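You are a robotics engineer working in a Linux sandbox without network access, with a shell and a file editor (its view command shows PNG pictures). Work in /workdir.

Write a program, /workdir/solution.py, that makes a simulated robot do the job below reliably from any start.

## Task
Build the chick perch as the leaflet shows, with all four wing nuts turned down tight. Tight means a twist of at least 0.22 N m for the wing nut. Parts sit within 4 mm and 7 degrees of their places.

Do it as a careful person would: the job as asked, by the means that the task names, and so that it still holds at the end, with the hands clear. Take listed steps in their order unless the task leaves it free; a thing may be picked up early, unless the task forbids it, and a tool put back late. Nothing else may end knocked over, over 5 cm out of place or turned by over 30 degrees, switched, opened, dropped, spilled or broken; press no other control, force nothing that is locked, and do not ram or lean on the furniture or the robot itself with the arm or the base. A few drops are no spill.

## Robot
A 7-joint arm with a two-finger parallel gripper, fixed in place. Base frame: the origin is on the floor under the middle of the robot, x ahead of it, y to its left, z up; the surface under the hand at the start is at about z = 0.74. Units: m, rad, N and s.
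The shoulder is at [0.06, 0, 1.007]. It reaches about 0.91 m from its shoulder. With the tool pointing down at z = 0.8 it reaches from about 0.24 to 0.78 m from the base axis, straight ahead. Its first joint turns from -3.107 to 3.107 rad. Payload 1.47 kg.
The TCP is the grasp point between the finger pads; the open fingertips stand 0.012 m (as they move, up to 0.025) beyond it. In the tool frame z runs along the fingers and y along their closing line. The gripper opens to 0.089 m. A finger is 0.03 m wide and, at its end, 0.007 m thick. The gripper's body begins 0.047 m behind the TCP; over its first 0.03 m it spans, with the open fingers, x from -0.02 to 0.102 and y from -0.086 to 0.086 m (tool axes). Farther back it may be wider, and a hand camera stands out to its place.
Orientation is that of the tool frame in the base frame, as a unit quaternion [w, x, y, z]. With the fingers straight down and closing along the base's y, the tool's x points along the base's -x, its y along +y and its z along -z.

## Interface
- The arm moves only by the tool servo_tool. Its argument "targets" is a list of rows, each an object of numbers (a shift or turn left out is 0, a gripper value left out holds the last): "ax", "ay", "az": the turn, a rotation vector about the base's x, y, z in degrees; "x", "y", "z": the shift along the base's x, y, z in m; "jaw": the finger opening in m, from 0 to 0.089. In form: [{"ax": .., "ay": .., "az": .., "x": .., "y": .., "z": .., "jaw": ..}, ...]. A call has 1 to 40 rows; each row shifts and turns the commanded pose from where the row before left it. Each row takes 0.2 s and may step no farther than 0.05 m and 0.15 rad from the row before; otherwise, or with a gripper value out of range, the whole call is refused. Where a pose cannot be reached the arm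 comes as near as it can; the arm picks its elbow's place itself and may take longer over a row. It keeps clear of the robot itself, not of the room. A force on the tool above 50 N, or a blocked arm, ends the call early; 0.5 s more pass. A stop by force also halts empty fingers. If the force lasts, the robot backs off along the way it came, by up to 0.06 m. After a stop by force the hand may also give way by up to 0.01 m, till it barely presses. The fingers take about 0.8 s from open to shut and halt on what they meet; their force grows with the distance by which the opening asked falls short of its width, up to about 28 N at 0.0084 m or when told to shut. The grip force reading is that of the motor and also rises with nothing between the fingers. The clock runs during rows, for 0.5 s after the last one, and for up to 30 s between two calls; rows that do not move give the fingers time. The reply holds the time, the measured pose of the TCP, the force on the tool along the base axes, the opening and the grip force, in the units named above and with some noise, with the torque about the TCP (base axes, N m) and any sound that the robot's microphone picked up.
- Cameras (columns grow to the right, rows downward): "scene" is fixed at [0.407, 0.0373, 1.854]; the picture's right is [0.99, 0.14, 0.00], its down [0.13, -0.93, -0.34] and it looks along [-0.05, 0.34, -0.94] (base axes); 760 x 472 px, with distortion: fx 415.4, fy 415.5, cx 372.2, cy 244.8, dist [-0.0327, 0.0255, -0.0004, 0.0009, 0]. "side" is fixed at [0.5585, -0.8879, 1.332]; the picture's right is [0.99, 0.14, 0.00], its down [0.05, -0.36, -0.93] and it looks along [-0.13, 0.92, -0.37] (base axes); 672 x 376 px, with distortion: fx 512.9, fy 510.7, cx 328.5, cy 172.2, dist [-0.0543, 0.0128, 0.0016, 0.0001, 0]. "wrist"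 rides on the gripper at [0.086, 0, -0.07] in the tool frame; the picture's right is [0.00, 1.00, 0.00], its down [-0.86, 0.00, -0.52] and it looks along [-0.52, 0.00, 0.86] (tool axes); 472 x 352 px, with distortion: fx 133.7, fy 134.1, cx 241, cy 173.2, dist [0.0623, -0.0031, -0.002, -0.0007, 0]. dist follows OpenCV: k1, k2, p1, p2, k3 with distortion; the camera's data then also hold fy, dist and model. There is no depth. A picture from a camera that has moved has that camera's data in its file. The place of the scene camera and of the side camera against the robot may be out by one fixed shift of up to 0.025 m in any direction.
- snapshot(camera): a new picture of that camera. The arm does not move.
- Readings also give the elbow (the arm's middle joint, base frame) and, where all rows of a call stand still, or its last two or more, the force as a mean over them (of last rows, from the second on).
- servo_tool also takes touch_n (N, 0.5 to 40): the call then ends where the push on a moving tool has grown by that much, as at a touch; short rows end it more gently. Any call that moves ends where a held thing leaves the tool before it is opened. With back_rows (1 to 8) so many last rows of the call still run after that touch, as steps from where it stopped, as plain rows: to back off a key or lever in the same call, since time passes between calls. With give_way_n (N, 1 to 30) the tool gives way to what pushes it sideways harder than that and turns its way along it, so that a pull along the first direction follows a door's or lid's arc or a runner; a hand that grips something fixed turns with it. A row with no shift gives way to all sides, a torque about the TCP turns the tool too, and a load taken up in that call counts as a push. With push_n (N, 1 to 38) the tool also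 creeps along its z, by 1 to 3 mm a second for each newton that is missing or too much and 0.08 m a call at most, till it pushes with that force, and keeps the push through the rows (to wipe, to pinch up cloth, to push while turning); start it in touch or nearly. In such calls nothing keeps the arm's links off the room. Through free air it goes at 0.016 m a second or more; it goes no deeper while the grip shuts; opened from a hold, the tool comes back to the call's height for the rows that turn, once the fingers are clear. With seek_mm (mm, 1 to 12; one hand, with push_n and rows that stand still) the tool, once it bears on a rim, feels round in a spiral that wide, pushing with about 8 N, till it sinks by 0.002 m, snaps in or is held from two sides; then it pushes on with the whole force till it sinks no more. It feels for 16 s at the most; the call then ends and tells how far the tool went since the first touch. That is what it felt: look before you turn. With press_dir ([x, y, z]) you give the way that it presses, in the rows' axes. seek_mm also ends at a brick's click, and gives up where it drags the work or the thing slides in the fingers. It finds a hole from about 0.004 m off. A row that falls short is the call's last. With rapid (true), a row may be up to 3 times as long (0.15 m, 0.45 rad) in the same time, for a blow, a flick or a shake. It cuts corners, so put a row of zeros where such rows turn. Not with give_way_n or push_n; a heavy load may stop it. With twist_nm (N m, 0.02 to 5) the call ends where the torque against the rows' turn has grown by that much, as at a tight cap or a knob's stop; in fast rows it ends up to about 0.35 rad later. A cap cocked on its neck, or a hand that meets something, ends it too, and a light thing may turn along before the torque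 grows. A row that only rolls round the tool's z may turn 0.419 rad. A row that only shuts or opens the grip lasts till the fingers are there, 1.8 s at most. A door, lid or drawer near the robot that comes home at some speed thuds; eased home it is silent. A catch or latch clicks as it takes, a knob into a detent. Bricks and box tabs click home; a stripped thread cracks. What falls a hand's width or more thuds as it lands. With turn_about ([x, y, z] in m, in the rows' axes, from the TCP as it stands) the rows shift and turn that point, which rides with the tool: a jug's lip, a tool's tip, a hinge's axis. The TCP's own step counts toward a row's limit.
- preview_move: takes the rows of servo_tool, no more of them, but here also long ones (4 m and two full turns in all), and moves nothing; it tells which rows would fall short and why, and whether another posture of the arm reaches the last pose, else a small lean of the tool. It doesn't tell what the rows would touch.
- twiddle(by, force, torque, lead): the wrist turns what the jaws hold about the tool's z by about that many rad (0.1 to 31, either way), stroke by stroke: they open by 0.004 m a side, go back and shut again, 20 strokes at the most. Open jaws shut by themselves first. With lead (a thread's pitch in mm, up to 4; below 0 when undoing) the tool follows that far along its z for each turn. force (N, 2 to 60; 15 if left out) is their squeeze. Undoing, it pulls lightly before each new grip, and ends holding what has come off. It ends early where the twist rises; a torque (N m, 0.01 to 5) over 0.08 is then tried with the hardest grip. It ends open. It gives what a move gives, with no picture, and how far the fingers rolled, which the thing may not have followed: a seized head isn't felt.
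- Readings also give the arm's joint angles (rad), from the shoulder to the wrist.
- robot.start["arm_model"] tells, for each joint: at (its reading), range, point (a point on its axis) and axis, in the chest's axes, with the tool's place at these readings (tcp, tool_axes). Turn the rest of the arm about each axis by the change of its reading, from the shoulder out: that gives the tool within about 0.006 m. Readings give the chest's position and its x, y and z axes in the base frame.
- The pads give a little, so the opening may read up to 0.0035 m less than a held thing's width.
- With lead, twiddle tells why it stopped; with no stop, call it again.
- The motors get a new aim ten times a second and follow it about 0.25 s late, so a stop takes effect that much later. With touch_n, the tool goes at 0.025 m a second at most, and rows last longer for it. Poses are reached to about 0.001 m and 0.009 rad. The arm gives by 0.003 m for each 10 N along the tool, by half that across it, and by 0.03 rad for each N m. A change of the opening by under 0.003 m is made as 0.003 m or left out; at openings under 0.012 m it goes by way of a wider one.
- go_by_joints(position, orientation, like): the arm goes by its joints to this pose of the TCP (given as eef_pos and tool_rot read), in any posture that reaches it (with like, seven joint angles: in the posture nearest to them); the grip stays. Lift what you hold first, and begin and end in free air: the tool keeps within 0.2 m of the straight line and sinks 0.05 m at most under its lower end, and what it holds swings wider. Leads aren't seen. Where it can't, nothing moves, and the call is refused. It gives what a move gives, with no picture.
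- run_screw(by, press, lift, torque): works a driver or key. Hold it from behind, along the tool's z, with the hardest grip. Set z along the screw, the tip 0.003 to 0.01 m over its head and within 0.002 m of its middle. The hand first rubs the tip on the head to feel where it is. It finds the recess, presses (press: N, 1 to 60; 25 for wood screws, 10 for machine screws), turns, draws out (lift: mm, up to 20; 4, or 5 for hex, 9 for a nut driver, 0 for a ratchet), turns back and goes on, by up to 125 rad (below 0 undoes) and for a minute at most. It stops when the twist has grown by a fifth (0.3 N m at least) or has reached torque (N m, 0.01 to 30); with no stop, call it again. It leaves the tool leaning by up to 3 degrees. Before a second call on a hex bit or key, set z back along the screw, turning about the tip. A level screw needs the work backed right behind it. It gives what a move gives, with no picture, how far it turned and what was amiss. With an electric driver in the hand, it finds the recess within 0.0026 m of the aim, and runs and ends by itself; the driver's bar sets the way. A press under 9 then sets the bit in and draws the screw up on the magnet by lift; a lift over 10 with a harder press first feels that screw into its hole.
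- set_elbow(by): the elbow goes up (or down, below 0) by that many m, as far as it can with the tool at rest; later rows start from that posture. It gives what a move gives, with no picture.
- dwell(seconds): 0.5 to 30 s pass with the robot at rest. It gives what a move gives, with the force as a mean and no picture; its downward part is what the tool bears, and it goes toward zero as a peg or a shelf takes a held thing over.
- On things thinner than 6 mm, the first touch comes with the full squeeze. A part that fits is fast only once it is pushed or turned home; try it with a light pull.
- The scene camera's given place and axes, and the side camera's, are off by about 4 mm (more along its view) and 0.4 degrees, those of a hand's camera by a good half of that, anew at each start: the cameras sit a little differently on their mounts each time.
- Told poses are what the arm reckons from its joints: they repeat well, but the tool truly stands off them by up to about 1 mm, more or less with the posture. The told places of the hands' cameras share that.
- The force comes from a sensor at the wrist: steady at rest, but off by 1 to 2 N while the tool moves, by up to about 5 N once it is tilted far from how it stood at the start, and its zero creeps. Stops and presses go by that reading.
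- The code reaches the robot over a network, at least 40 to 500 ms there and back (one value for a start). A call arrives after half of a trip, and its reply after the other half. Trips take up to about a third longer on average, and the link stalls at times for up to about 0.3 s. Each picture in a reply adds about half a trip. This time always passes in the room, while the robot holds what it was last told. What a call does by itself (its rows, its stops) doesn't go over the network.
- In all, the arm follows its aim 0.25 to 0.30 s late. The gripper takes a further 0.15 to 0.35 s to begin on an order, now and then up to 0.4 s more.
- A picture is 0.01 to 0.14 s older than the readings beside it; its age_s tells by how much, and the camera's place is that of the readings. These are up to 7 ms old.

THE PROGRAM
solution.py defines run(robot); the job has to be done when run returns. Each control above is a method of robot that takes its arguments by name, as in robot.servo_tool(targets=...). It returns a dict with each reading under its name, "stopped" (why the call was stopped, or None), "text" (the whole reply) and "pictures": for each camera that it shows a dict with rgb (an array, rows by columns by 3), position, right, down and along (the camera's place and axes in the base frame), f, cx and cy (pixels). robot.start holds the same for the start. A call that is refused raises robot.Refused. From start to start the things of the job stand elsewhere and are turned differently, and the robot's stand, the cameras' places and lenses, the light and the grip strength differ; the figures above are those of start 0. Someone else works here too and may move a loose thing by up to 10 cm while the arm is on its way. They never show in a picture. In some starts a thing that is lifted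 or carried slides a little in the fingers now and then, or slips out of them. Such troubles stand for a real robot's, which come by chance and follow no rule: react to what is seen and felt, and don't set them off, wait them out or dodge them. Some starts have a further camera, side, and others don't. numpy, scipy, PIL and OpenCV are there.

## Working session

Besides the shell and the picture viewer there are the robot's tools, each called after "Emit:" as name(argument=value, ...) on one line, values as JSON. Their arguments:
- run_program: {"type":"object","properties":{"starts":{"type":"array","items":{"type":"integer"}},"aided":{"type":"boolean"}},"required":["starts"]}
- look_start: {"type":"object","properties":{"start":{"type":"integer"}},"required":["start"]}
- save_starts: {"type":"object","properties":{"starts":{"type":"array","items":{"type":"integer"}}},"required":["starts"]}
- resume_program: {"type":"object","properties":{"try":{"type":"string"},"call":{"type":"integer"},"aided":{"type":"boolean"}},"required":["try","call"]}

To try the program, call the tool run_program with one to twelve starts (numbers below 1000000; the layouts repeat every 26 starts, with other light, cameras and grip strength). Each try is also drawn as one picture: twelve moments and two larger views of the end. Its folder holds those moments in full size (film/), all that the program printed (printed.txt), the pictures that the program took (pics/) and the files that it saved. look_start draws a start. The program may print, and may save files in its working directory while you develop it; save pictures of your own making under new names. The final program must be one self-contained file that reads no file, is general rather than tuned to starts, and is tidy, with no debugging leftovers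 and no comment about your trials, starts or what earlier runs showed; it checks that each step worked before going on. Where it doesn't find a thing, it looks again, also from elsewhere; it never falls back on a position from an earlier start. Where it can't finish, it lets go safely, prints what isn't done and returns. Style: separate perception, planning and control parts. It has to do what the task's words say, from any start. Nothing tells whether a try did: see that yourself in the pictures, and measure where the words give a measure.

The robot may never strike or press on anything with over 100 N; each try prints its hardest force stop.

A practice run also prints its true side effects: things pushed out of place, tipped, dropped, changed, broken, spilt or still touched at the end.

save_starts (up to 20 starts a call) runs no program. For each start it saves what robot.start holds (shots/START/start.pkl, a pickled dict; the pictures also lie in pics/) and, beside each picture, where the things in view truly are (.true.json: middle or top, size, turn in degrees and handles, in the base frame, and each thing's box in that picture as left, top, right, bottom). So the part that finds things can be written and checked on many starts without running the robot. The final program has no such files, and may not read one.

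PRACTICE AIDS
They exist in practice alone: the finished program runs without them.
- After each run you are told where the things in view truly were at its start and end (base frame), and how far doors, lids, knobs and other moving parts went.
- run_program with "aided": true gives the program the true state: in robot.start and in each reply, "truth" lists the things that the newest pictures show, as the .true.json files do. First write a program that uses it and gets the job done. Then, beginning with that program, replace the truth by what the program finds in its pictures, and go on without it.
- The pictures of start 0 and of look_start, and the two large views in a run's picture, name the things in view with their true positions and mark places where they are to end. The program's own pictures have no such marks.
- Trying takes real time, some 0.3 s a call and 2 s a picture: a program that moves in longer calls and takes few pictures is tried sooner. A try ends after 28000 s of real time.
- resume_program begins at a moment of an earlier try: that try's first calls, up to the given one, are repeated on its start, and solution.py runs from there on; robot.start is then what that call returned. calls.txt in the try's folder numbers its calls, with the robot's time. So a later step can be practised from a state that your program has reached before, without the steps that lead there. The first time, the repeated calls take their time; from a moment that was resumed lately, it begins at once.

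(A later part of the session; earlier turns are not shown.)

```bash
cd /workdir/dev; wc -l src/*; cat src/e_planning.py
```

```text
   136 src/a_geometry.py
   315 src/b_models.py
   458 src/c_perception.py
   235 src/d_scene.py
   441 src/e_planning.py
   117 src/f_control.py
   323 src/g_job.py
   296 src/h_steps.py
  2321 total


# ======================================================================================
# Planning
# ======================================================================================

# A way to hold a kind of part. The hand comes from the part's top, or from so far round to its side; it twists about
# that direction and tilts about its own closing line (degrees). It aims at a height and a station along the part,
# which lie at a depth and an offset in the pads. Skews are further twists and leans that the closing pads straighten
# out. Earlier entries are better.
Hold = namedtuple("Hold", "height twists tilts depths offsets stations skews sides",
                  defaults=[(0.0,), (0.0,), ((0, 0),), (0,)])
Grasp = namedtuple("Grasp", "tool opening grip width cost")

ALL_ROUND, ALONG, ACROSS = tuple(range(0, 360, 15)), (0, 180), (90, 270)
TILTS = (0, 15, -15, 30, -30, 42, 52)
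STEEP_TILTS = (-45, -38, -52, -60, 45, -75, 75, -90, 90, -105, 105)
OVERTURNED_TILTS = (135, -135, 150, -150, 165, -165, 180, 120, -120)
SKEWS = tuple((twist, lean) for lean in (0, 12, -12, 24, -24) for twist in (0, 20, -20))
RAIL_HOLD = Hold(0.011, ALONG, (0, 12, -12, 24), (0.008, 0.005, 0.002), stations=(0.03, 0.0, -0.03))
RAIL_STATIONS = (0.0, -0.05, 0.05, -0.09, 0.09, -0.12, 0.12)
HOLDS = {                               # good for building a part in
    PALE_RAIL: [RAIL_HOLD],
    STAINED_RAIL: [RAIL_HOLD],
    SPACER: [Hold(0.033, ALL_ROUND, TILTS, (0.012, 0.005), (0.0, -0.006))],
    PEG: [Hold(0.046, ALL_ROUND, TILTS, (0.01, 0.005), (0.0, -0.006, 0.006))],
    NUT: [Hold(0.008, ALONG, (0,), (0.005,))],
    CUP: [Hold(0.037, ALL_ROUND, TILTS, (0.01, 0.006))],
    MIRROR: [Hold(0.074, ALONG, TILTS, (0.012,))],
}
ROUGH_HOLDS = {                         # good enough for moving a part to a better place, or standing it up
    **dict.fromkeys(RAILS, [
        RAIL_HOLD._replace(stations=RAIL_STATIONS),
        Hold(RAIL_Z / 2, ALONG, (0, 15, -15), (-0.005, -0.009), stations=RAIL_STATIONS, sides=(90, -90))]),
    SPACER: [*HOLDS[SPACER],
             Hold(0.034, ACROSS, STEEP_TILTS, (0.012, 0.008, 0.005), (0.0, -0.006)),
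             Hold(SPACER_Z / 2, ALONG, (*TILTS, -42), (0.008, 0.004), (0.0, -0.008, 0.008), skews=SKEWS[:3],
                  sides=(90, -90))],
    PEG: [*HOLDS[PEG],
          Hold(0.046, ACROSS, STEEP_TILTS, (0.006, 0.0045, 0.003), (0.0, -0.006, -0.011, 0.008)),
          Hold(0.012, ACROSS, (90, -90, 70, -70), (0.003,), (0.0, -0.006, 0.006))],
    NUT: [Hold(0.008, ALONG, TILTS, (0.005, 0.002), (0.0, -0.008, 0.008), skews=SKEWS[:3]),
          Hold(0.017, ALONG, TILTS, (0.005,), (0.0, -0.009, 0.009), (-0.012, 0.012), SKEWS),
          Hold(0.016, ACROSS, TILTS, (0.006, 0.003), (0.0, -0.008, 0.008), skews=SKEWS[:3]),
          Hold(0.014, ACROSS, STEEP_TILTS + OVERTURNED_TILTS, (0.004, 0.003), (0.0, -0.0125, 0.0125)),
          Hold(0.005, ALONG, (180, 160, -160), (0.005,), (0.0, -0.008, 0.008), skews=SKEWS[:3]),
          Hold(0.005, ALONG, (0, 20, -20), (0.003, 0.0), (0.0, -0.008, 0.008), sides=(100, -100))],
    CUP: [*HOLDS[CUP],
          Hold(0.033, ACROSS, STEEP_TILTS + OVERTURNED_TILTS, (0.01, 0.006), (0.0, -0.006, 0.006)),
          Hold(0.022, ALL_ROUND, (135, -135, 128, -128, 180, 160, -160), (0.008, 0.004), (0.0, -0.006, 0.006))],
    MIRROR: [*HOLDS[MIRROR],
             Hold(0.06, ACROSS, STEEP_TILTS, (0.004, 0.0015), (0.0, -0.014, 0.014)),
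             Hold(0.03, ACROSS, STEEP_TILTS, (0.004, 0.0015), (0.0, -0.014, 0.014)),
             Hold(0.05, ALONG, (90, -90, 70, -70), (0.0, -0.01))],
}
RIGHTING = 46                           # degrees of lean from which a part that is let go comes to stand by itself
RELEASES = {                            # the leans at which a part may be let go on the table
    **dict.fromkeys(RAILS, (0, 20, 45, 90)),
    SPACER: (0, 20, 90), PEG: (0, 82), NUT: (0, 15, 30, 38, 101, 155), CUP: (0, 48, 85, 100, 180), MIRROR: (0, 90),
}
SPARES = (0.008, 0.005, 0.003)          # room between each open finger and the part
GRID = 0.00104                          # the arm comes to rest in steps of about this length
ROLL_LIMIT = 160 * DEG
STRETCH = 0.644                         # the farthest that the wrist is taken from the shoulder
EASY_REACH = 0.68                       # the fingers can point straight down so far from the shoulder
ROOMY = 0.006                           # more clearance than this is no better for a grasp
TIGHT = 0.0012
TRAVEL_ROOM = 0.015
STRIDE = np.array([0.03, 0.05, 0.03, 0.11, 0.09, 0.09])        # the most that a polar pose changes in one row
RING = ((-0.145, 0), (-0.145, -0.2), (FRONT_X, -0.225), (REAR_X, -0.225), (0.17, -0.2),     # points round the base
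        (0.17, 0), (0.17, 0.2), (REAR_X, 0.225), (FRONT_X, 0.225), (-0.145, 0.2))
ROLLING_ROOM = 0.15                     # a round part that topples may roll so far
CARRY_HEIGHT = 0.062                    # clear of any part that stands on the table, wherever that may be


def stretch(tool):
    """The way from the shoulder to the wrist for a tool pose."""
    axis = tool[:3, 2]
    flange = place_of(tool) - 0.247 * axis - SHOULDER
    across = flange - (flange @ axis) * axis
    return flange - 0.076 * across / norm(across)


def in_reach(tool):
    wrist = stretch(tool)
    return norm(wrist) <= STRETCH and norm(wrist[:2]) >= 0.13 and abs(to_polar(tool)[3]) <= ROLL_LIMIT


def within_reach(polar):
    """The tool pose for a polar pose, drawn in or pushed out as far as the arm needs."""
    polar = np.array(polar)
    for _ in range(150):
        wrist = stretch(from_polar(polar))
        if norm(wrist) > STRETCH + 0.002:
            polar[0] -= 0.003
        elif norm(wrist[:2]) < 0.129 or polar[0] < 0.19:
            polar[0] += 0.003
        else:
            break
    return from_polar(polar)


def tops_of(things):
    return np.vstack([apply(thing.pose, thing.shape.tops) for thing in things])


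def room(tool, points, things, grounded=True):
    """How far the hand, given as points that ride on the tool, stays from the things; 0 if it meets the table."""
    points = apply(tool, points)
    least = distances(points, things, grounded=grounded).min() if points[:, 2].min() > TABLE + TIGHT else 0.0
    if least > 0:                       # a bolt or a corner could stand in between the points
        tops = apply(inv(tool), tops_of(things))
        tops = tops[norm(tops[:, :2], axis=1) < 0.14]
        least = min(distance_to(solid, tops).min(initial=least) for solid in BODY)
    return least


def clear_above(tool, points, things):
    """The tool pose, raised as far as it takes for the points on it to be clear."""
    for rise in np.arange(0, 0.2, 0.01):
        raised = within_reach(to_polar(shift(z=rise) @ tool))
        if room(raised, points, things) > 0.01:
            break
    return raised


def crowding(clearance):
    return 3 * (max(0.0, ROOMY - clearance) / ROOMY) ** 2


def width_between(pads, thing, breadth):
    """How wide a thing is in a strip of some breadth; pads is the pose of the middle between the fingertips."""
    points = apply(inv(pads) @ thing.pose, thing.shape.skin)
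    return 2 * np.abs(points[(abs(points[:, 0]) < breadth / 2) & (points[:, 2] < 0.001), 1]).max(initial=0.0)


def postures(thing, holds):
    """Cost and pose of the pads for each way of holding that the arm reaches, and their pose once they have closed."""
    for rank, hold in enumerate(holds):
        for side, twist, tilt, (skew, lean), *choices in product(
                hold.sides, hold.twists, hold.tilts, hold.skews,
                *map(enumerate, (hold.depths, hold.offsets, hold.stations))):
            ranks, (depth, offset, station) = zip(*choices)
            aim = thing.pose @ shift(z=hold.height) @ turn(x=side * DEG) @ turn(z=twist * DEG) @ shift(station)
            within = shift(-offset, 0, depth)
            pads = aim @ hand_down((0, 0, 0), skew * DEG, tilt * DEG) @ turn(x=lean * DEG) @ within
            if abs(pads[2, 1]) < 0.6 and pads[2, 2] < -0.55 and in_reach(pads @ shift(z=-0.024)):
                angles = min(abs(tilt), 45) + abs(skew) + 2 * abs(lean) + np.arccos(-pads[2, 2]) / DEG
                cost = angles / 40 + 2 * abs(pads[2, 1]) + 0.4 * (rank + sum(ranks)) + 0.1 * abs(to_polar(pads)[3])
                yield cost, pads, aim @ hand_down((0, 0, 0), 0, tilt * DEG) @ within


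def grasps(thing, holds, things):
    """The clear ways to take a thing that have not failed yet, the best first."""
    ready = []
    for index, (cost, pads, square) in enumerate(sorted(postures(thing, holds), key=lambda posture: posture[0])):
        while ready and ready[0][0] <= cost:
            yield heappop(ready)[2]
        width = round(width_between(square, thing, 0.03), 4)
        back = shift(z=-fingertip(width))
        tool = pads @ back
        if any(norm(tool - failed) < 0.3 for failed in thing.shunned):
            continue
        if (shut := room(tool, hand_skin(round(width, 3)), things)) < TIGHT:
            continue
        stages = (0.0, 0.03) if abs(tool[2, 1]) < 0.12 else (0.0, 0.015, 0.03)
        for spare in SPARES:
            opening = round(width_between(pads, thing, 0.04) + 2 * spare, 3)
            if opening > WIDE_OPEN:
                continue
            clearance = min(room(shift(*out * way_out(tool)) @ tool, hand_skin(opening), things) for out in stages)
            if clearance > TIGHT:
                total = cost + crowding(min(spare, clearance, 2 * shut))
                grasp = Grasp(tool, opening, inv(square @ back) @ thing.pose, width, total)
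                heappush(ready, (total, (index, spare), grasp))
    while ready:
        yield heappop(ready)[2]


def seating(grip, width, seats, things, rise=0.03):
    """Of the poses that a held thing may take from some height above, the one that suits the hand best, or None."""
    options = []
    for seat in seats:
        tool = seat @ inv(grip)
        if tool[2, 2] < -0.55 and in_reach(tool) and in_reach(shift(z=rise) @ tool):
            clearance = room(tool, hand_skin(min(round(width + 2 * SPARES[1], 3), WIDE_OPEN)), things)
            if clearance > TIGHT:
                options.append((crowding(clearance / 2) + 0.1 * abs(to_polar(tool)[3]), len(options), seat))
    return min(options)[2] if options else None


def transfer(options, seats, things, rise=0.03):
    """The first of the grasps from which their thing can also be put onto one of the seats, or None."""
    tried = set()
    for grasp in options:
        kind = tuple(np.round(grasp.grip[:3, 2:] if len(seats) > 4 else grasp.grip[:3], 3).ravel())
        if kind not in tried and seating(grasp.grip, grasp.width, seats, things, rise) is not None:
            return grasp
        tried.add(kind)
    return None


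def direct_grasp(thing, seats, things, rise):
    """The best grasp for building a thing in as it stands, or None."""
    if thing.lost or lean_of(thing.pose) > (4 if thing.shape is not PEG else 35) * DEG:
        return None
    return transfer(grasps(thing, HOLDS[thing.shape], things), seats, things, rise)


def resting_poses(shape, spot):
    """For each lean at which a thing may be let go, the most upright first, its poses on a spot of the table.

    One that stays lying gets its top towards the robot, from where it is the easiest to stand up.
    """
    for lean in RELEASES[shape]:
        poses = []
        for twist, side in product(ALONG if shape in RAILS else ALL_ROUND, {lean, -lean}):
            pose = spot @ turn(z=twist * DEG) @ turn(x=side * DEG) @ shift(*-shape.middle)
            if shape in RAILS or lean < RIGHTING or pose[:3, 2] @ away_at(place_of(spot)) < 0.05:
                poses.append(shift(z=TABLE - apply(pose, shape.skin)[:, 2].min()) @ pose)
        yield poses


def rough_grasp(thing, spot, things):
    """The grasp with which a thing can be left the most upright on a spot, or None."""
    choices = list(resting_poses(thing.shape, spot))
    for seats, options in zip(choices, tee(grasps(thing, ROUGH_HOLDS[thing.shape], things), len(choices))):
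        if (grasp := transfer(options, seats, things)) is not None:
            return grasp
    return None


def elbow_room(points, tops):
    """The room that the hand has, as far as it matters, to lean any way round some points among the tops of things."""
    rises = tops[:, 2] - points[:, 2].min()
    return (norm(points[:, None, :2] - tops[:, :2], axis=2) - 0.8 * rises)[:, rises > 0.005].min(initial=0.07)


def stages(way):
    """Shifts closely spaced along a way, from its end back to its start."""
    return [shift(*share * way) for share in np.linspace(1, 0, int(norm(way) / 0.014) + 2)]


def ways_to_slide(scene, thing):
    """The free ways by which a thing comes to where it can be taken, or at least nearer to that, the best first."""
    things, core = scene.known(thing), apply(thing.pose, thing.shape.core)
    tops, foot = tops_of(things), np.r_[thing.middle[:2], core[:, 2].min()]

    def passable(way):
        swept = np.vstack([apply(stage, core) for stage in stages(way)]) + 0.002 * UP
        return scene.within_table(foot + way) > 0.05 and distances(swept, things, grounded=False).min() > 0

    def openness(way):
        beyond = max(0.0, norm((foot + way - SHOULDER)[:2]) - EASY_REACH)
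        return elbow_room((foot + way)[None], tops) - beyond - 0.1 * norm(way)

    def worth(way):
        """It may turn as it slides, so each of several turns in which it could be taken counts."""
        ends = (Thing(thing.shape, shift(*way) @ turned_about(thing.pose, foot, twist * UP)) for twist in (-1, 0, 1))
        return sum(any(grasps(end, ROUGH_HOLDS[end.shape], things)) for end in ends) + openness(way) - openness(0 * UP)

    ways = (length * turn(z=bearing * DEG)[:3, 0] for length, bearing in product((0.035, 0.06, 0.1), ALL_ROUND))
    rated = sorted(((worth(way), way) for way in ways if passable(way)), key=lambda pair: -pair[0])
    return [way for value, way in rated if value > 0]


def finger_stances():
    """Turns of the tool, the steepest first, each with the points of its shut fingertips that are the lowest."""
    stances = []
    for tilt, lean, heading in product((0, 12, -12, 25, -25, 40, -40, 52, -52), (0, 20, -20, 40, -40), ALL_ROUND):
        tool = hand_down((0, 0, 0), heading * DEG) @ turn(x=lean * DEG) @ turn(y=tilt * DEG)
        if tool[2, 2] < -0.55:
            fingers = apply(tool, hand_skin(0.0)[len(BODY_SKIN):])
            stances.append((tool, fingers[fingers[:, 2] < fingers[:, 2].min() + 0.012]))
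    return sorted(stances, key=lambda stance: stance[0][2, 2])


def behind(points, way, tool, tips):
    """The tool, moved so that its fingertips stand just behind some points and just over the lowest of them."""
    axes = turn(z=np.arctan2(way[1], way[0]))[:3, :3]
    points, tips = points @ axes, tips @ axes
    return shift(*axes @ [points[:, 0].min() - tips[:, 0].max() - 0.004, points[:, 1].mean() - tips[:, 1].mean(),
                          points[:, 2].min() - tips[:, 2].min() + 0.003]) @ tool


def on_top(points, _, tool, tips):
    """The tool, moved so that its fingertips rest on the highest of some points."""
    top, tip = (rows[abs(rows[:, 2] - end) < 0.002].mean(0) for rows, end in ((points, points[:, 2].max()),
                                                                              (tips, tips[:, 2].min())))
    return shift(*top - tip) @ tool


def drag(scene, thing):
    """For sliding a thing with shut fingers: their pose, their way and whether they press on it; or None."""
    things, fingers = scene.known(thing), hand_skin(0.0)
    points, stances = apply(thing.pose, thing.shape.skin), finger_stances()

    def clear(poses, obstacles, grounded=False):
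        return all(in_reach(pose) and room(pose, fingers, obstacles, grounded) > 2 * TIGHT for pose in poses)

    @lru_cache(maxsize=None)
    def accessible(entries, past_it):
        outer, *inner = way_in(tool := np.reshape(entries, (4, 4)))
        return clear([tool, *inner[::-1]], things + [thing] * past_it) and clear([outer], things, grounded=True)

    for placing, way, stance in product((behind, on_top), ways_to_slide(scene, thing), stances):
        tool = placing(points, way, *stance)
        if (accessible(tuple(tool.flat), placing is behind)
                and clear((stage @ tool for stage in stages(way)), things)
                and accessible(tuple((shift(*way) @ tool).flat), False)):
            return tool, way, placing is on_top
    return None


def way_in(tool):
    """Poses that lead along the fingers to just over a tool pose."""
    return [shift(z=0.008) @ tool @ shift(z=-back) for back in (0.06, 0.04, 0.02, 0.0)]


def along(corners, count):
    """Evenly timed radii and azimuths on a way by corners."""
    marks = np.cumsum(np.r_[0, abs(np.diff(corners, axis=0) / STRIDE[:2]).max(1)])
    return np.stack([np.interp(np.linspace(0, marks[-1], count), marks, column) for column in corners.T], 1)


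def route(scene, start, end):
    """The corners by which to carry a small part: round the perch rather than over it, where a fall does most harm."""
    rails = [thing for thing in scene.built if thing.shape is STAINED_RAIL]
    posts = (scene.base.pose @ shift(*at) @ turn(x=np.pi) for at in RING)
    first, *ring, last = (to_polar(pose)[:2] for pose in (start, *posts, end))

    def harm(corners):
        radii, bearings = along(np.array([first, *corners, last]), 80).T
        points = np.c_[SHOULDER[:2] + radii[:, None] * np.c_[np.cos(bearings), np.sin(bearings)], 0 * radii + TABLE]
        weights = (1 + 15 * ramp(distances(points, rails, 0.07), 0.07, 0.03)
                   + 2 * ramp(distances(points, scene.things), 0.03, 0.01)
                   + 40 * ramp(scene.within_table(points), 0.075, 0.02) + 40 * (abs(radii - 0.46) > 0.26))
        return weights[1:] @ norm(np.diff(points, axis=0), axis=1)

    return min(([ring[(entry + sense * step) % len(ring)] for step in range(count)]
                for count, entry, sense in product(range(6 if rails else 1), range(len(ring)), (1, -1))), key=harm)


def travel(start, end, points, things, low, by=()):
    """A clear way for points on the tool: up, round the robot or by some corners, and down, as lists of poses.

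    A low way is for a load: it keeps just over the loose parts, and rises only where something stands higher.
    """
    def count(first, last):
        return int(np.ceil(abs(last - first) / STRIDE[:len(first)] - 0.05).max())

    def leg(first, last):
        return [within_reach(polar) for polar in np.linspace(first, last, count(first, last) + 1)[1:]]

    first, last, fine = to_polar(start), to_polar(end), 4
    relief = Relief(things, TABLE + CARRY_HEIGHT, TRAVEL_ROOM)
    corners = np.array([first[:2], *by, last[:2]])
    polars = np.linspace(first, last, fine * max(1, count(first, last), sum(map(count, corners, corners[1:]))) + 1)
    polars[:, :2] = along(corners, len(polars))
    apart = abs(np.subtract.outer(*[np.arange(len(polars))] * 2)) / fine
    needs = np.full(len(polars), TABLE if low else max(first[2], last[2]))
    needs[[0, -1]] = np.maximum(needs[0], (first[2], last[2]))
    for _ in range(6):
        polars[:, 2] = np.minimum((needs - 0.025 * np.maximum(apart - 1, 0)).max(1), 1.17)
        lacks = np.array([relief.lack(apply(within_reach(polar), points)).max() for polar in polars])
        if lacks.max() < 0.001:
            break
        needs = np.where(lacks > 0, np.maximum(needs, polars[:, 2] + lacks), needs)
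    legs = [leg(first, polars[0]), [within_reach(polar) for polar in polars[fine::fine]], leg(polars[-1], last)]
    legs = [poses for poses in legs if poses]
    legs[-1][-1] = end
    return legs


def viewpoint(eye, points, things):
    """A clear tool pose that brings the camera as near as may be to eye, or None."""
    options = []
    tilts = (28, 10) if eye[2] > TABLE + 0.22 else (10, 28)
    for tilt, roll in product(tilts, (0, -45, 45, -90, 90)):
        wish = hand_down(eye, azimuth(eye) + roll * DEG, tilt * DEG) @ inv(CAMERA)
        for rise in np.arange(0, 0.2, 0.02):
            tool = within_reach(to_polar(shift(z=rise) @ wish))
            if room(tool, points, things) > TRAVEL_ROOM:
                miss = norm(place_of(tool @ CAMERA) - eye)
                options.append((miss + 0.0002 * abs(roll) + 0.0005 * abs(tilt - tilts[0]), len(options), tool))
                break
        if options and min(options)[0] < 0.006:
            break
    return min(options)[2] if options else None


def survey_eyes(scene, height, spacing=0.17):
    """Places for the camera that cover the table as far as the arm reaches, to and fro."""
    eyes = []
    for lap, radius in enumerate((0.31, 0.47, 0.63, 0.78)):
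        for bearing in np.arange(-1.4, 2.8, spacing / radius)[::(-1) ** lap]:
            eye = np.array([*SHOULDER[:2] + radius * np.array([np.cos(bearing), np.sin(bearing)]), TABLE + height])
            if scene.within_table(eye) > -0.01 and distances(eye[None] - 0.2 * UP, scene.things, 0.1)[0] > -0.02:
                eyes.append(eye)
    return eyes


def hunting_grounds(scene, start, spacing=0.26):
    """Points to search round for a lost thing: where it was, and then all over the table, the nearest first."""
    frame, half = scene.table
    steps = [((np.arange(count) + 0.5) / count * 2 - 1) * size
             for size, count in zip(half, np.round(2 * half / spacing))]
    points = [apply(frame, [x, y, 0]) for x, y in product(*steps)]
    return [start, *sorted((point for point in points if norm((point - SHOULDER)[:2]) < FULL_REACH),
                           key=lambda point: norm(point - start))]


def free_spot(scene, thing):
    """An upright pose for a thing where it touches nothing, and the hand reaches it well and has room to lean."""
    things, twists = scene.known(thing), np.arange(0, 180, 20 if thing.shape in RAILS else 180) * DEG
    spots = [standing(*SHOULDER[:2], bearing) @ standing(radius, 0, twist, 0)
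             for radius, bearing, twist in product(np.arange(0.32, 0.63, 0.02), np.arange(-1.4, 2.8, 0.04), twists)]
    spine, tops = np.linspace(-1, 1, 15)[:, None] * [thing.shape.radius, 0, 0], tops_of(things)
    lines = np.array([apply(spot, spine) for spot in spots])
    gaps = distances(lines.reshape(-1, 3) + 0.005 * UP, things, 0.04).reshape(len(spots), -1).min(1)
    margins = np.minimum(gaps, scene.within_table(lines).min(1) - 0.02)

    def worth(index):
        place = place_of(spots[index])
        inland = min(scene.within_table(place), ROLLING_ROOM) * (thing.shape.period == 0)
        return (elbow_room(lines[index], tops) + 0.35 * inland - 0.02 * norm((place - thing.middle)[:2])
                - 0.1 * abs(norm((place - SHOULDER)[:2]) - 0.48))

    return spots[max(np.flatnonzero(margins > margins.max() - 0.002), key=worth)]


def spiral(reach):
    """Steps on the arm's grid round a middle, the nearest first."""
    square = product(range(-reach, reach + 1), repeat=2)
    steps = [np.array(step, float) for step in square if 0 < norm(step) < reach + 0.5]
    return sorted(steps, key=lambda step: (norm(step), np.arctan2(*step)))


def probes(aim):
    """Poses at and round an aim at which to feel for the way in."""
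    return (shift(*step * GRID) @ aim for step in [np.zeros(2), *spiral(3)])
```

```bash
cd /workdir/dev; cat src/g_job.py
```

```text
# ======================================================================================
# The job
# ======================================================================================

SURE, LIKELY = 0.33, 0.15               # scores of a search that end a hunt at once, and that will do at its end
BASE_MATCH = 0.45


class Worker:
    """Finds, fetches and carries parts; what it holds rides on the tool at self.grip."""

    def __init__(self, robot):
        self.arm, self.scene = Arm(robot), Scene()
        self.held, self.grip, self.width = None, None, None
        self.survey_heights = cycle((0.26, 0.32, 0.23))

    # ---------------------------------------------------------------- moving

    def outline(self):
        """Points on the hand and on what it holds, in the tool frame."""
        hand = hand_skin(round(self.arm.gap, 3))
        return np.vstack([hand, apply(self.grip, self.held.shape.skin)]) if self.held else hand

    def obstacles(self):
        return self.scene.without(self.held)

    def go(self, goal, roughly=False):
        """Takes the tool to a pose by a clear way; roughly means that as near as the arm gets will do."""
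        arm = self.arm
        for _ in range(3):
            by = route(self.scene, arm.aim, goal) if self.held and self.held.shape not in RAILS else ()
            free = arm.follow(*travel(arm.aim, goal, self.outline(), self.obstacles(), bool(self.held), by))
            self.check_hold()
            if not free or norm(arm.force) > 7:
                raise Setback("the arm has met something")
            arm.raise_elbow()
            if (abs(step_between(arm.tool, goal)) < 6 * SLACK).all():
                return
        if not roughly:
            raise Setback("the arm does not get to its goal")

    def open_to(self, opening):
        """Sets the empty fingers, after rising to where they have room for it."""
        arm = self.arm
        if abs(opening - arm.gap) > 0.003:
            sweep = np.vstack([hand_skin(round(gap, 3)) for gap in np.linspace(arm.gap, opening, 3)])
            tool = clear_above(arm.aim, sweep, self.obstacles())
            if tool[2, 3] > arm.aim[2, 3] + 0.005:
                arm.follow([tool])
            arm.send([opening])

    def withdraw(self):
        self.go(within_reach([0.38, azimuth(place_of(self.arm.tool)), HIGH, 0, 0, 0]))

    def check_hold(self):
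        """Raises a setback if what was held has left the fingers, or has turned over in them."""
        arm, thing = self.arm, self.held
        if thing is None:
            return
        thing.pose = arm.tool @ self.grip
        if arm.gap < self.width - 0.004:
            arm.send([STILL] * 3)
        if arm.gap < 0.002:
            self.held = None
            thing.pose = standing(*thing.place[:2], yaw_of(thing.pose), min(thing.place[2], TABLE + thing.shape.radius))
            thing.lose()
            raise Slip(f"the {thing.shape.name} slipped out of the fingers")
        if abs(arm.gap - self.width) > 0.004:
            self.width, thing.astray = arm.gap, True
            raise Setback(f"the {thing.shape.name} has shifted in the fingers")

    # ---------------------------------------------------------------- looking

    def look_from(self, eye):
        """A view from as near to eye as the camera gets."""
        if not self.held:
            self.open_to(WIDE_OPEN)
            if abs(self.arm.joints[2]) > 0.8:           # the upper arm has wound itself round
                self.withdraw()
                self.arm.unwind()
        tool = viewpoint(eye, self.outline(), self.obstacles())
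        if tool is not None:
            self.go(tool, roughly=True)
        return self.arm.look()

    def look_about(self, point, size):
        """Views of the table round a point, from above and from four sides, for a thing of some size."""
        bearings = azimuth(point) + np.arange(4) * np.pi / 2
        eyes = point[:2] + np.vstack([np.zeros(2), (0.1 + 0.3 * size) * np.c_[np.cos(bearings), np.sin(bearings)]])
        tops = [thing.top for thing in self.scene.built if norm((thing.place - point)[:2]) < thing.shape.radius + 0.05]
        return [self.look_from(np.r_[eye, max([TABLE + 0.19 + 0.4 * size, *np.add(tops, 0.09)])]) for eye in eyes]

    def look_round(self, radius=0.42):
        """Views of the whole table from high above."""
        bearings = np.arange(-40, 111, 30) * DEG
        views = []
        for bearing in bearings[::1 if azimuth(place_of(self.arm.tool)) < bearings.mean() else -1]:
            self.go(from_polar([radius, bearing, HIGH, 0, 0, -30 * DEG]), roughly=True)
            views.append(self.arm.look())
        return views

    def survey(self):
        """Finds the table, the base and all the parts, and learns the camera's true mount from the base."""
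        arm = self.arm
        arm.unwind()
        views = []
        for radius in (0.42, 0.5, 0.35):
            views += self.look_round(radius)
            scene = Scene.from_overview(views)
            if scene.complete:
                break
        if scene.base is None:
            raise Setback("the base is not to be seen")
        self.scene, close = scene, []
        for roll, tilt in ((-140, 0), (-70, 0), (0, 25), (70, 0), (140, 0)):
            self.go(hand_down(scene.base.place + 0.2 * UP, azimuth(scene.base.place) + roll * DEG, tilt * DEG))
            close.append(arm.look())
        close += [self.look_from(eye) for eye in survey_eyes(scene, next(self.survey_heights))]
        pose, score = fit(BASE, scene.base.pose, close, [], (0.01, 0.01, 0.001, 0, 0, 0.05), (5, 4, 3, 2, 1.5, 1.5),
                          calibrate=True)
        if score < BASE_MATCH:
            raise Setback("the base is not where it seemed to be")
        scene.move_base(pose)
        arm.mount = inv(close[0].told) @ close[0].camera
        for view in views:
            view.camera = view.told @ arm.mount
        if not scene.find_holder(views + close):
            raise Setback("the cup and the mirror are not to be seen")
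        scene.take_stock(views + close)

    def hunt(self, thing, points):
        """Searches for a lost thing round one point after another."""
        best = Sighting(None, 0.0)
        for point in points:
            for _ in range(2):
                found = self.scene.search(thing, self.look_about(point, thing.shape.radius), point)
                point, before = apply(found.pose, thing.shape.middle), point
                if found.score < 0.1 or norm((point - before)[:2]) < 0.05:
                    break
            best = best_of([best, found])
            if best.score > SURE:
                break
        if best.score < LIKELY:
            raise Setback(f"the {thing.shape.name} is not to be seen")
        thing.pose, thing.lost = best.pose, False

    def locate(self, thing):
        """Checks from close by where a loose thing and its neighbours are, hunting for any that is gone."""
        scene = self.scene
        for _ in range(3):
            if thing.lost:
                self.hunt(thing, hunting_grounds(scene, thing.middle))
            view = self.look_from(np.r_[thing.middle[:2], thing.top + 0.115 + 0.9 * thing.shape.radius])
            scene.check(thing, view)
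            for other in scene.gone_from(view):
                other.lose()
                with suppress(Setback):
                    self.hunt(other, [other.middle])
            if not thing.lost:
                return view
        raise Setback(f"the {thing.shape.name} is not where it seemed to be")

    def sight_base(self, views, about):
        """Brings the base's pose up to date, most exactly round a point."""
        scene = self.scene
        attempt = partial(fit, BASE, scene.base.pose, views, scene.known(scene.base), pivot=shift(*about))
        found = attempt((0.002, 0.002, 0.0006, 0, 0, 0.012))
        if found.score < 0.7:
            found = best_of([found, attempt((0.01, 0.01, 0.0006, 0, 0, 0.05), (12, 8, 5, 3, 2, 1.5))])
        if found.score < BASE_MATCH:
            raise BaseMoved("the base has moved")
        scene.move_base(found.pose)

    def sight_held(self, view, slide=0.003):
        """Brings the held thing's pose in the hand up to date."""
        self.check_hold()
        self.held.pose = refined_in_hand(self.held.shape, self.held.pose, view, self.scene.known(self.held), slide)
        self.grip = inv(view.tool) @ self.held.pose

    # ---------------------------------------------------------------- taking and letting go

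    def take(self, thing, grasp, view):
        """Picks a thing up by a grasp that was planned from a view."""
        arm, others = self.arm, self.scene.known(thing)
        way, lowest = way_out(grasp.tool), apply(grasp.tool, hand_skin(grasp.opening))[:, 2].min()
        way *= (thing.top + (0.024 if thing.astray else 0.008) - lowest) / way[2]
        self.open_to(grasp.opening)
        self.go(within_reach(to_polar(shift(*way) @ grasp.tool)))
        views, before = [view, arm.look()], thing.pose
        thing.pose = refined(thing.shape, before, views, others).pose
        if not shows(thing, views[-1], others):
            thing.pose = before
            thing.lose()
            raise Setback(f"the {thing.shape.name} is no longer where it was")
        goal = thing.pose @ inv(before) @ grasp.tool
        arm.settle(shift(*way * (arm.aim[2, 3] - goal[2, 3]) / way[2]) @ goal)
        if trouble := self.clasp(thing, grasp, goal):
            thing.shunned.append(grasp.tool)
            thing.lost = thing.astray
            arm.send([grasp.opening])
            arm.feel(way, 8, 0.005)
            raise Setback(trouble)

    def clasp(self, thing, grasp, goal):
        """Brings the open fingers to their goal, shuts them and lifts; gives what went wrong, or None."""
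        arm, name = self.arm, thing.shape.name
        if not any(arm.feel_to(goal, 4, 0.003) for _ in range(2)) and arm.height > goal[2, 3] + 0.002:
            return f"the hand met something on its way to the {name}"
        arm.send([0.0])
        if not max(0.002, grasp.width - 0.005) < arm.gap < grasp.width + 0.003:
            return f"the fingers did not close well on the {name}"
        miss = apply(inv(arm.tool), place_of(goal))         # the pads make up for it only along their closing line
        self.held, self.width, self.grip = thing, arm.gap, shift(miss[0], 0, miss[2]) @ grasp.grip
        for _ in range(2):
            lifted = arm.feel_to(shift(z=0.025) @ goal, 8, 0.005)
            self.check_hold()
            if lifted:
                return None
        self.held = None
        return f"the {name} is stuck"

    def let_go(self):
        """Opens the fingers a little and draws them off the thing."""
        arm, thing = self.arm, self.held
        thing.pose, self.held = arm.tool @ self.grip, None
        arm.send([arm.gap + 2 * SPARES[1] + 0.001])
        rise = thing.top + 0.012 - apply(arm.tool, self.outline())[:, 2].min()
        arm.feel(np.clip(rise, 0.005, 0.06) * way_out(arm.tool), 5, 0.005)

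    def hover(self, pose, point=(0, 0, 0), lift=0.0):
        """Lifts the held thing a little and sets it over a pose, most exactly at a point of it."""
        arm = self.arm
        tool = pose @ inv(self.grip)
        tool[2, 3] = arm.aim[2, 3] + lift
        if lift:
            arm.follow([shift(z=lift) @ arm.aim], [tool])
        arm.settle(tool)
        lever = apply(self.grip, point)
        arm.settle(shift(*((tool - arm.tool)[:2, :3] @ lever)) @ tool)

    def set_down(self):
        """Leaves the held thing on a free part of the table, as upright as the grip allows."""
        arm, thing = self.arm, self.held
        for poses in resting_poses(thing.shape, free_spot(self.scene, thing)):
            seat = seating(self.grip, self.width, [shift(z=0.002) @ pose for pose in poses], self.scene.known(thing))
            if seat is not None:
                break
        else:
            raise Setback(f"there is no room to set the {thing.shape.name} down")
        seat = shift(z=-0.002) @ seat
        self.go(shift(z=0.02) @ seat @ inv(self.grip))
        self.sight_held(arm.look())
        self.hover(seat)
        arm.lower_to((seat @ inv(self.grip))[2, 3] - 0.008, 2, 0.0015)
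        self.check_hold()
        self.let_go()
        thing.pose = plainest(thing.shape, seat)
        if lean_of(seat) < RIGHTING * DEG:
            thing.pose = standing(*thing.middle[:2], yaw_of(seat))
        thing.shunned.clear()

    def drag_out(self, thing):
        """Slides a thing that the fingers cannot get round into the open."""
        arm, plan = self.arm, drag(self.scene, thing)
        thing.shunned.clear()
        if plan is None:
            thing.lose()
            raise Setback(f"the {thing.shape.name} cannot be got at")
        tool, way, pressing = plan
        self.open_to(0.0)
        self.go(way_in(tool)[0])
        if arm.feel_to(way_in(tool)[-1], 4, 0.004):
            touched = not arm.lower_to(tool[2, 3] - 0.005 * pressing, 2, 0.0015)
            if touched:
                arm.send([np.r_[(-1 if pressing else 2) * GRID * UP, 0, 0, 0]])
            arm.feel(way, 10, 0.004)
        for pose in way_in(arm.aim)[::-3]:
            arm.feel_to(pose, 8, 0.005)
        thing.pose = shift(*way) @ thing.pose
        thing.lose()

    def fetch(self, shape, seats, rise):
        """Picks up the handiest loose part of a kind; one that has fallen or is hard to get at is first put right."""
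        scene = self.scene

        def effort(thing):
            grasp = direct_grasp(thing, seats, scene.known(thing), rise)
            return (10 if grasp is None else grasp.cost) - 30 * thing.astray + 7 * thing.tries

        thing = min(scene.loose(shape), key=effort)
        thing.tries += 1
        for _ in range(5):
            view = self.locate(thing)
            if grasp := direct_grasp(thing, seats, scene.known(thing), rise):
                return self.take(thing, grasp, view)
            if grasp := rough_grasp(thing, free_spot(scene, thing), scene.known(thing)):
                self.take(thing, grasp, view)
                self.set_down()
            else:
                self.drag_out(thing)
        raise Setback(f"the {shape.name} cannot be taken squarely")

    def recover(self, setback):
        """Gets clear of the work after a setback, and leaves what is held in a safe place."""
        arm = self.arm
        with suppress(Setback):
            arm.feel(0.04 * UP, 6, 0.004)
            self.check_hold()
            if self.held:
                self.set_down()
        if thing := self.held:
            with suppress(Setback):
                arm.lower_to(TABLE, 3, 0.004)
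                self.let_go()
            thing.lose()
        with suppress(Setback):
            self.withdraw()
            if not self.held:
                arm.unwind()
            if isinstance(setback, BaseMoved):
                self.scene.find_base(self.look_round())
```

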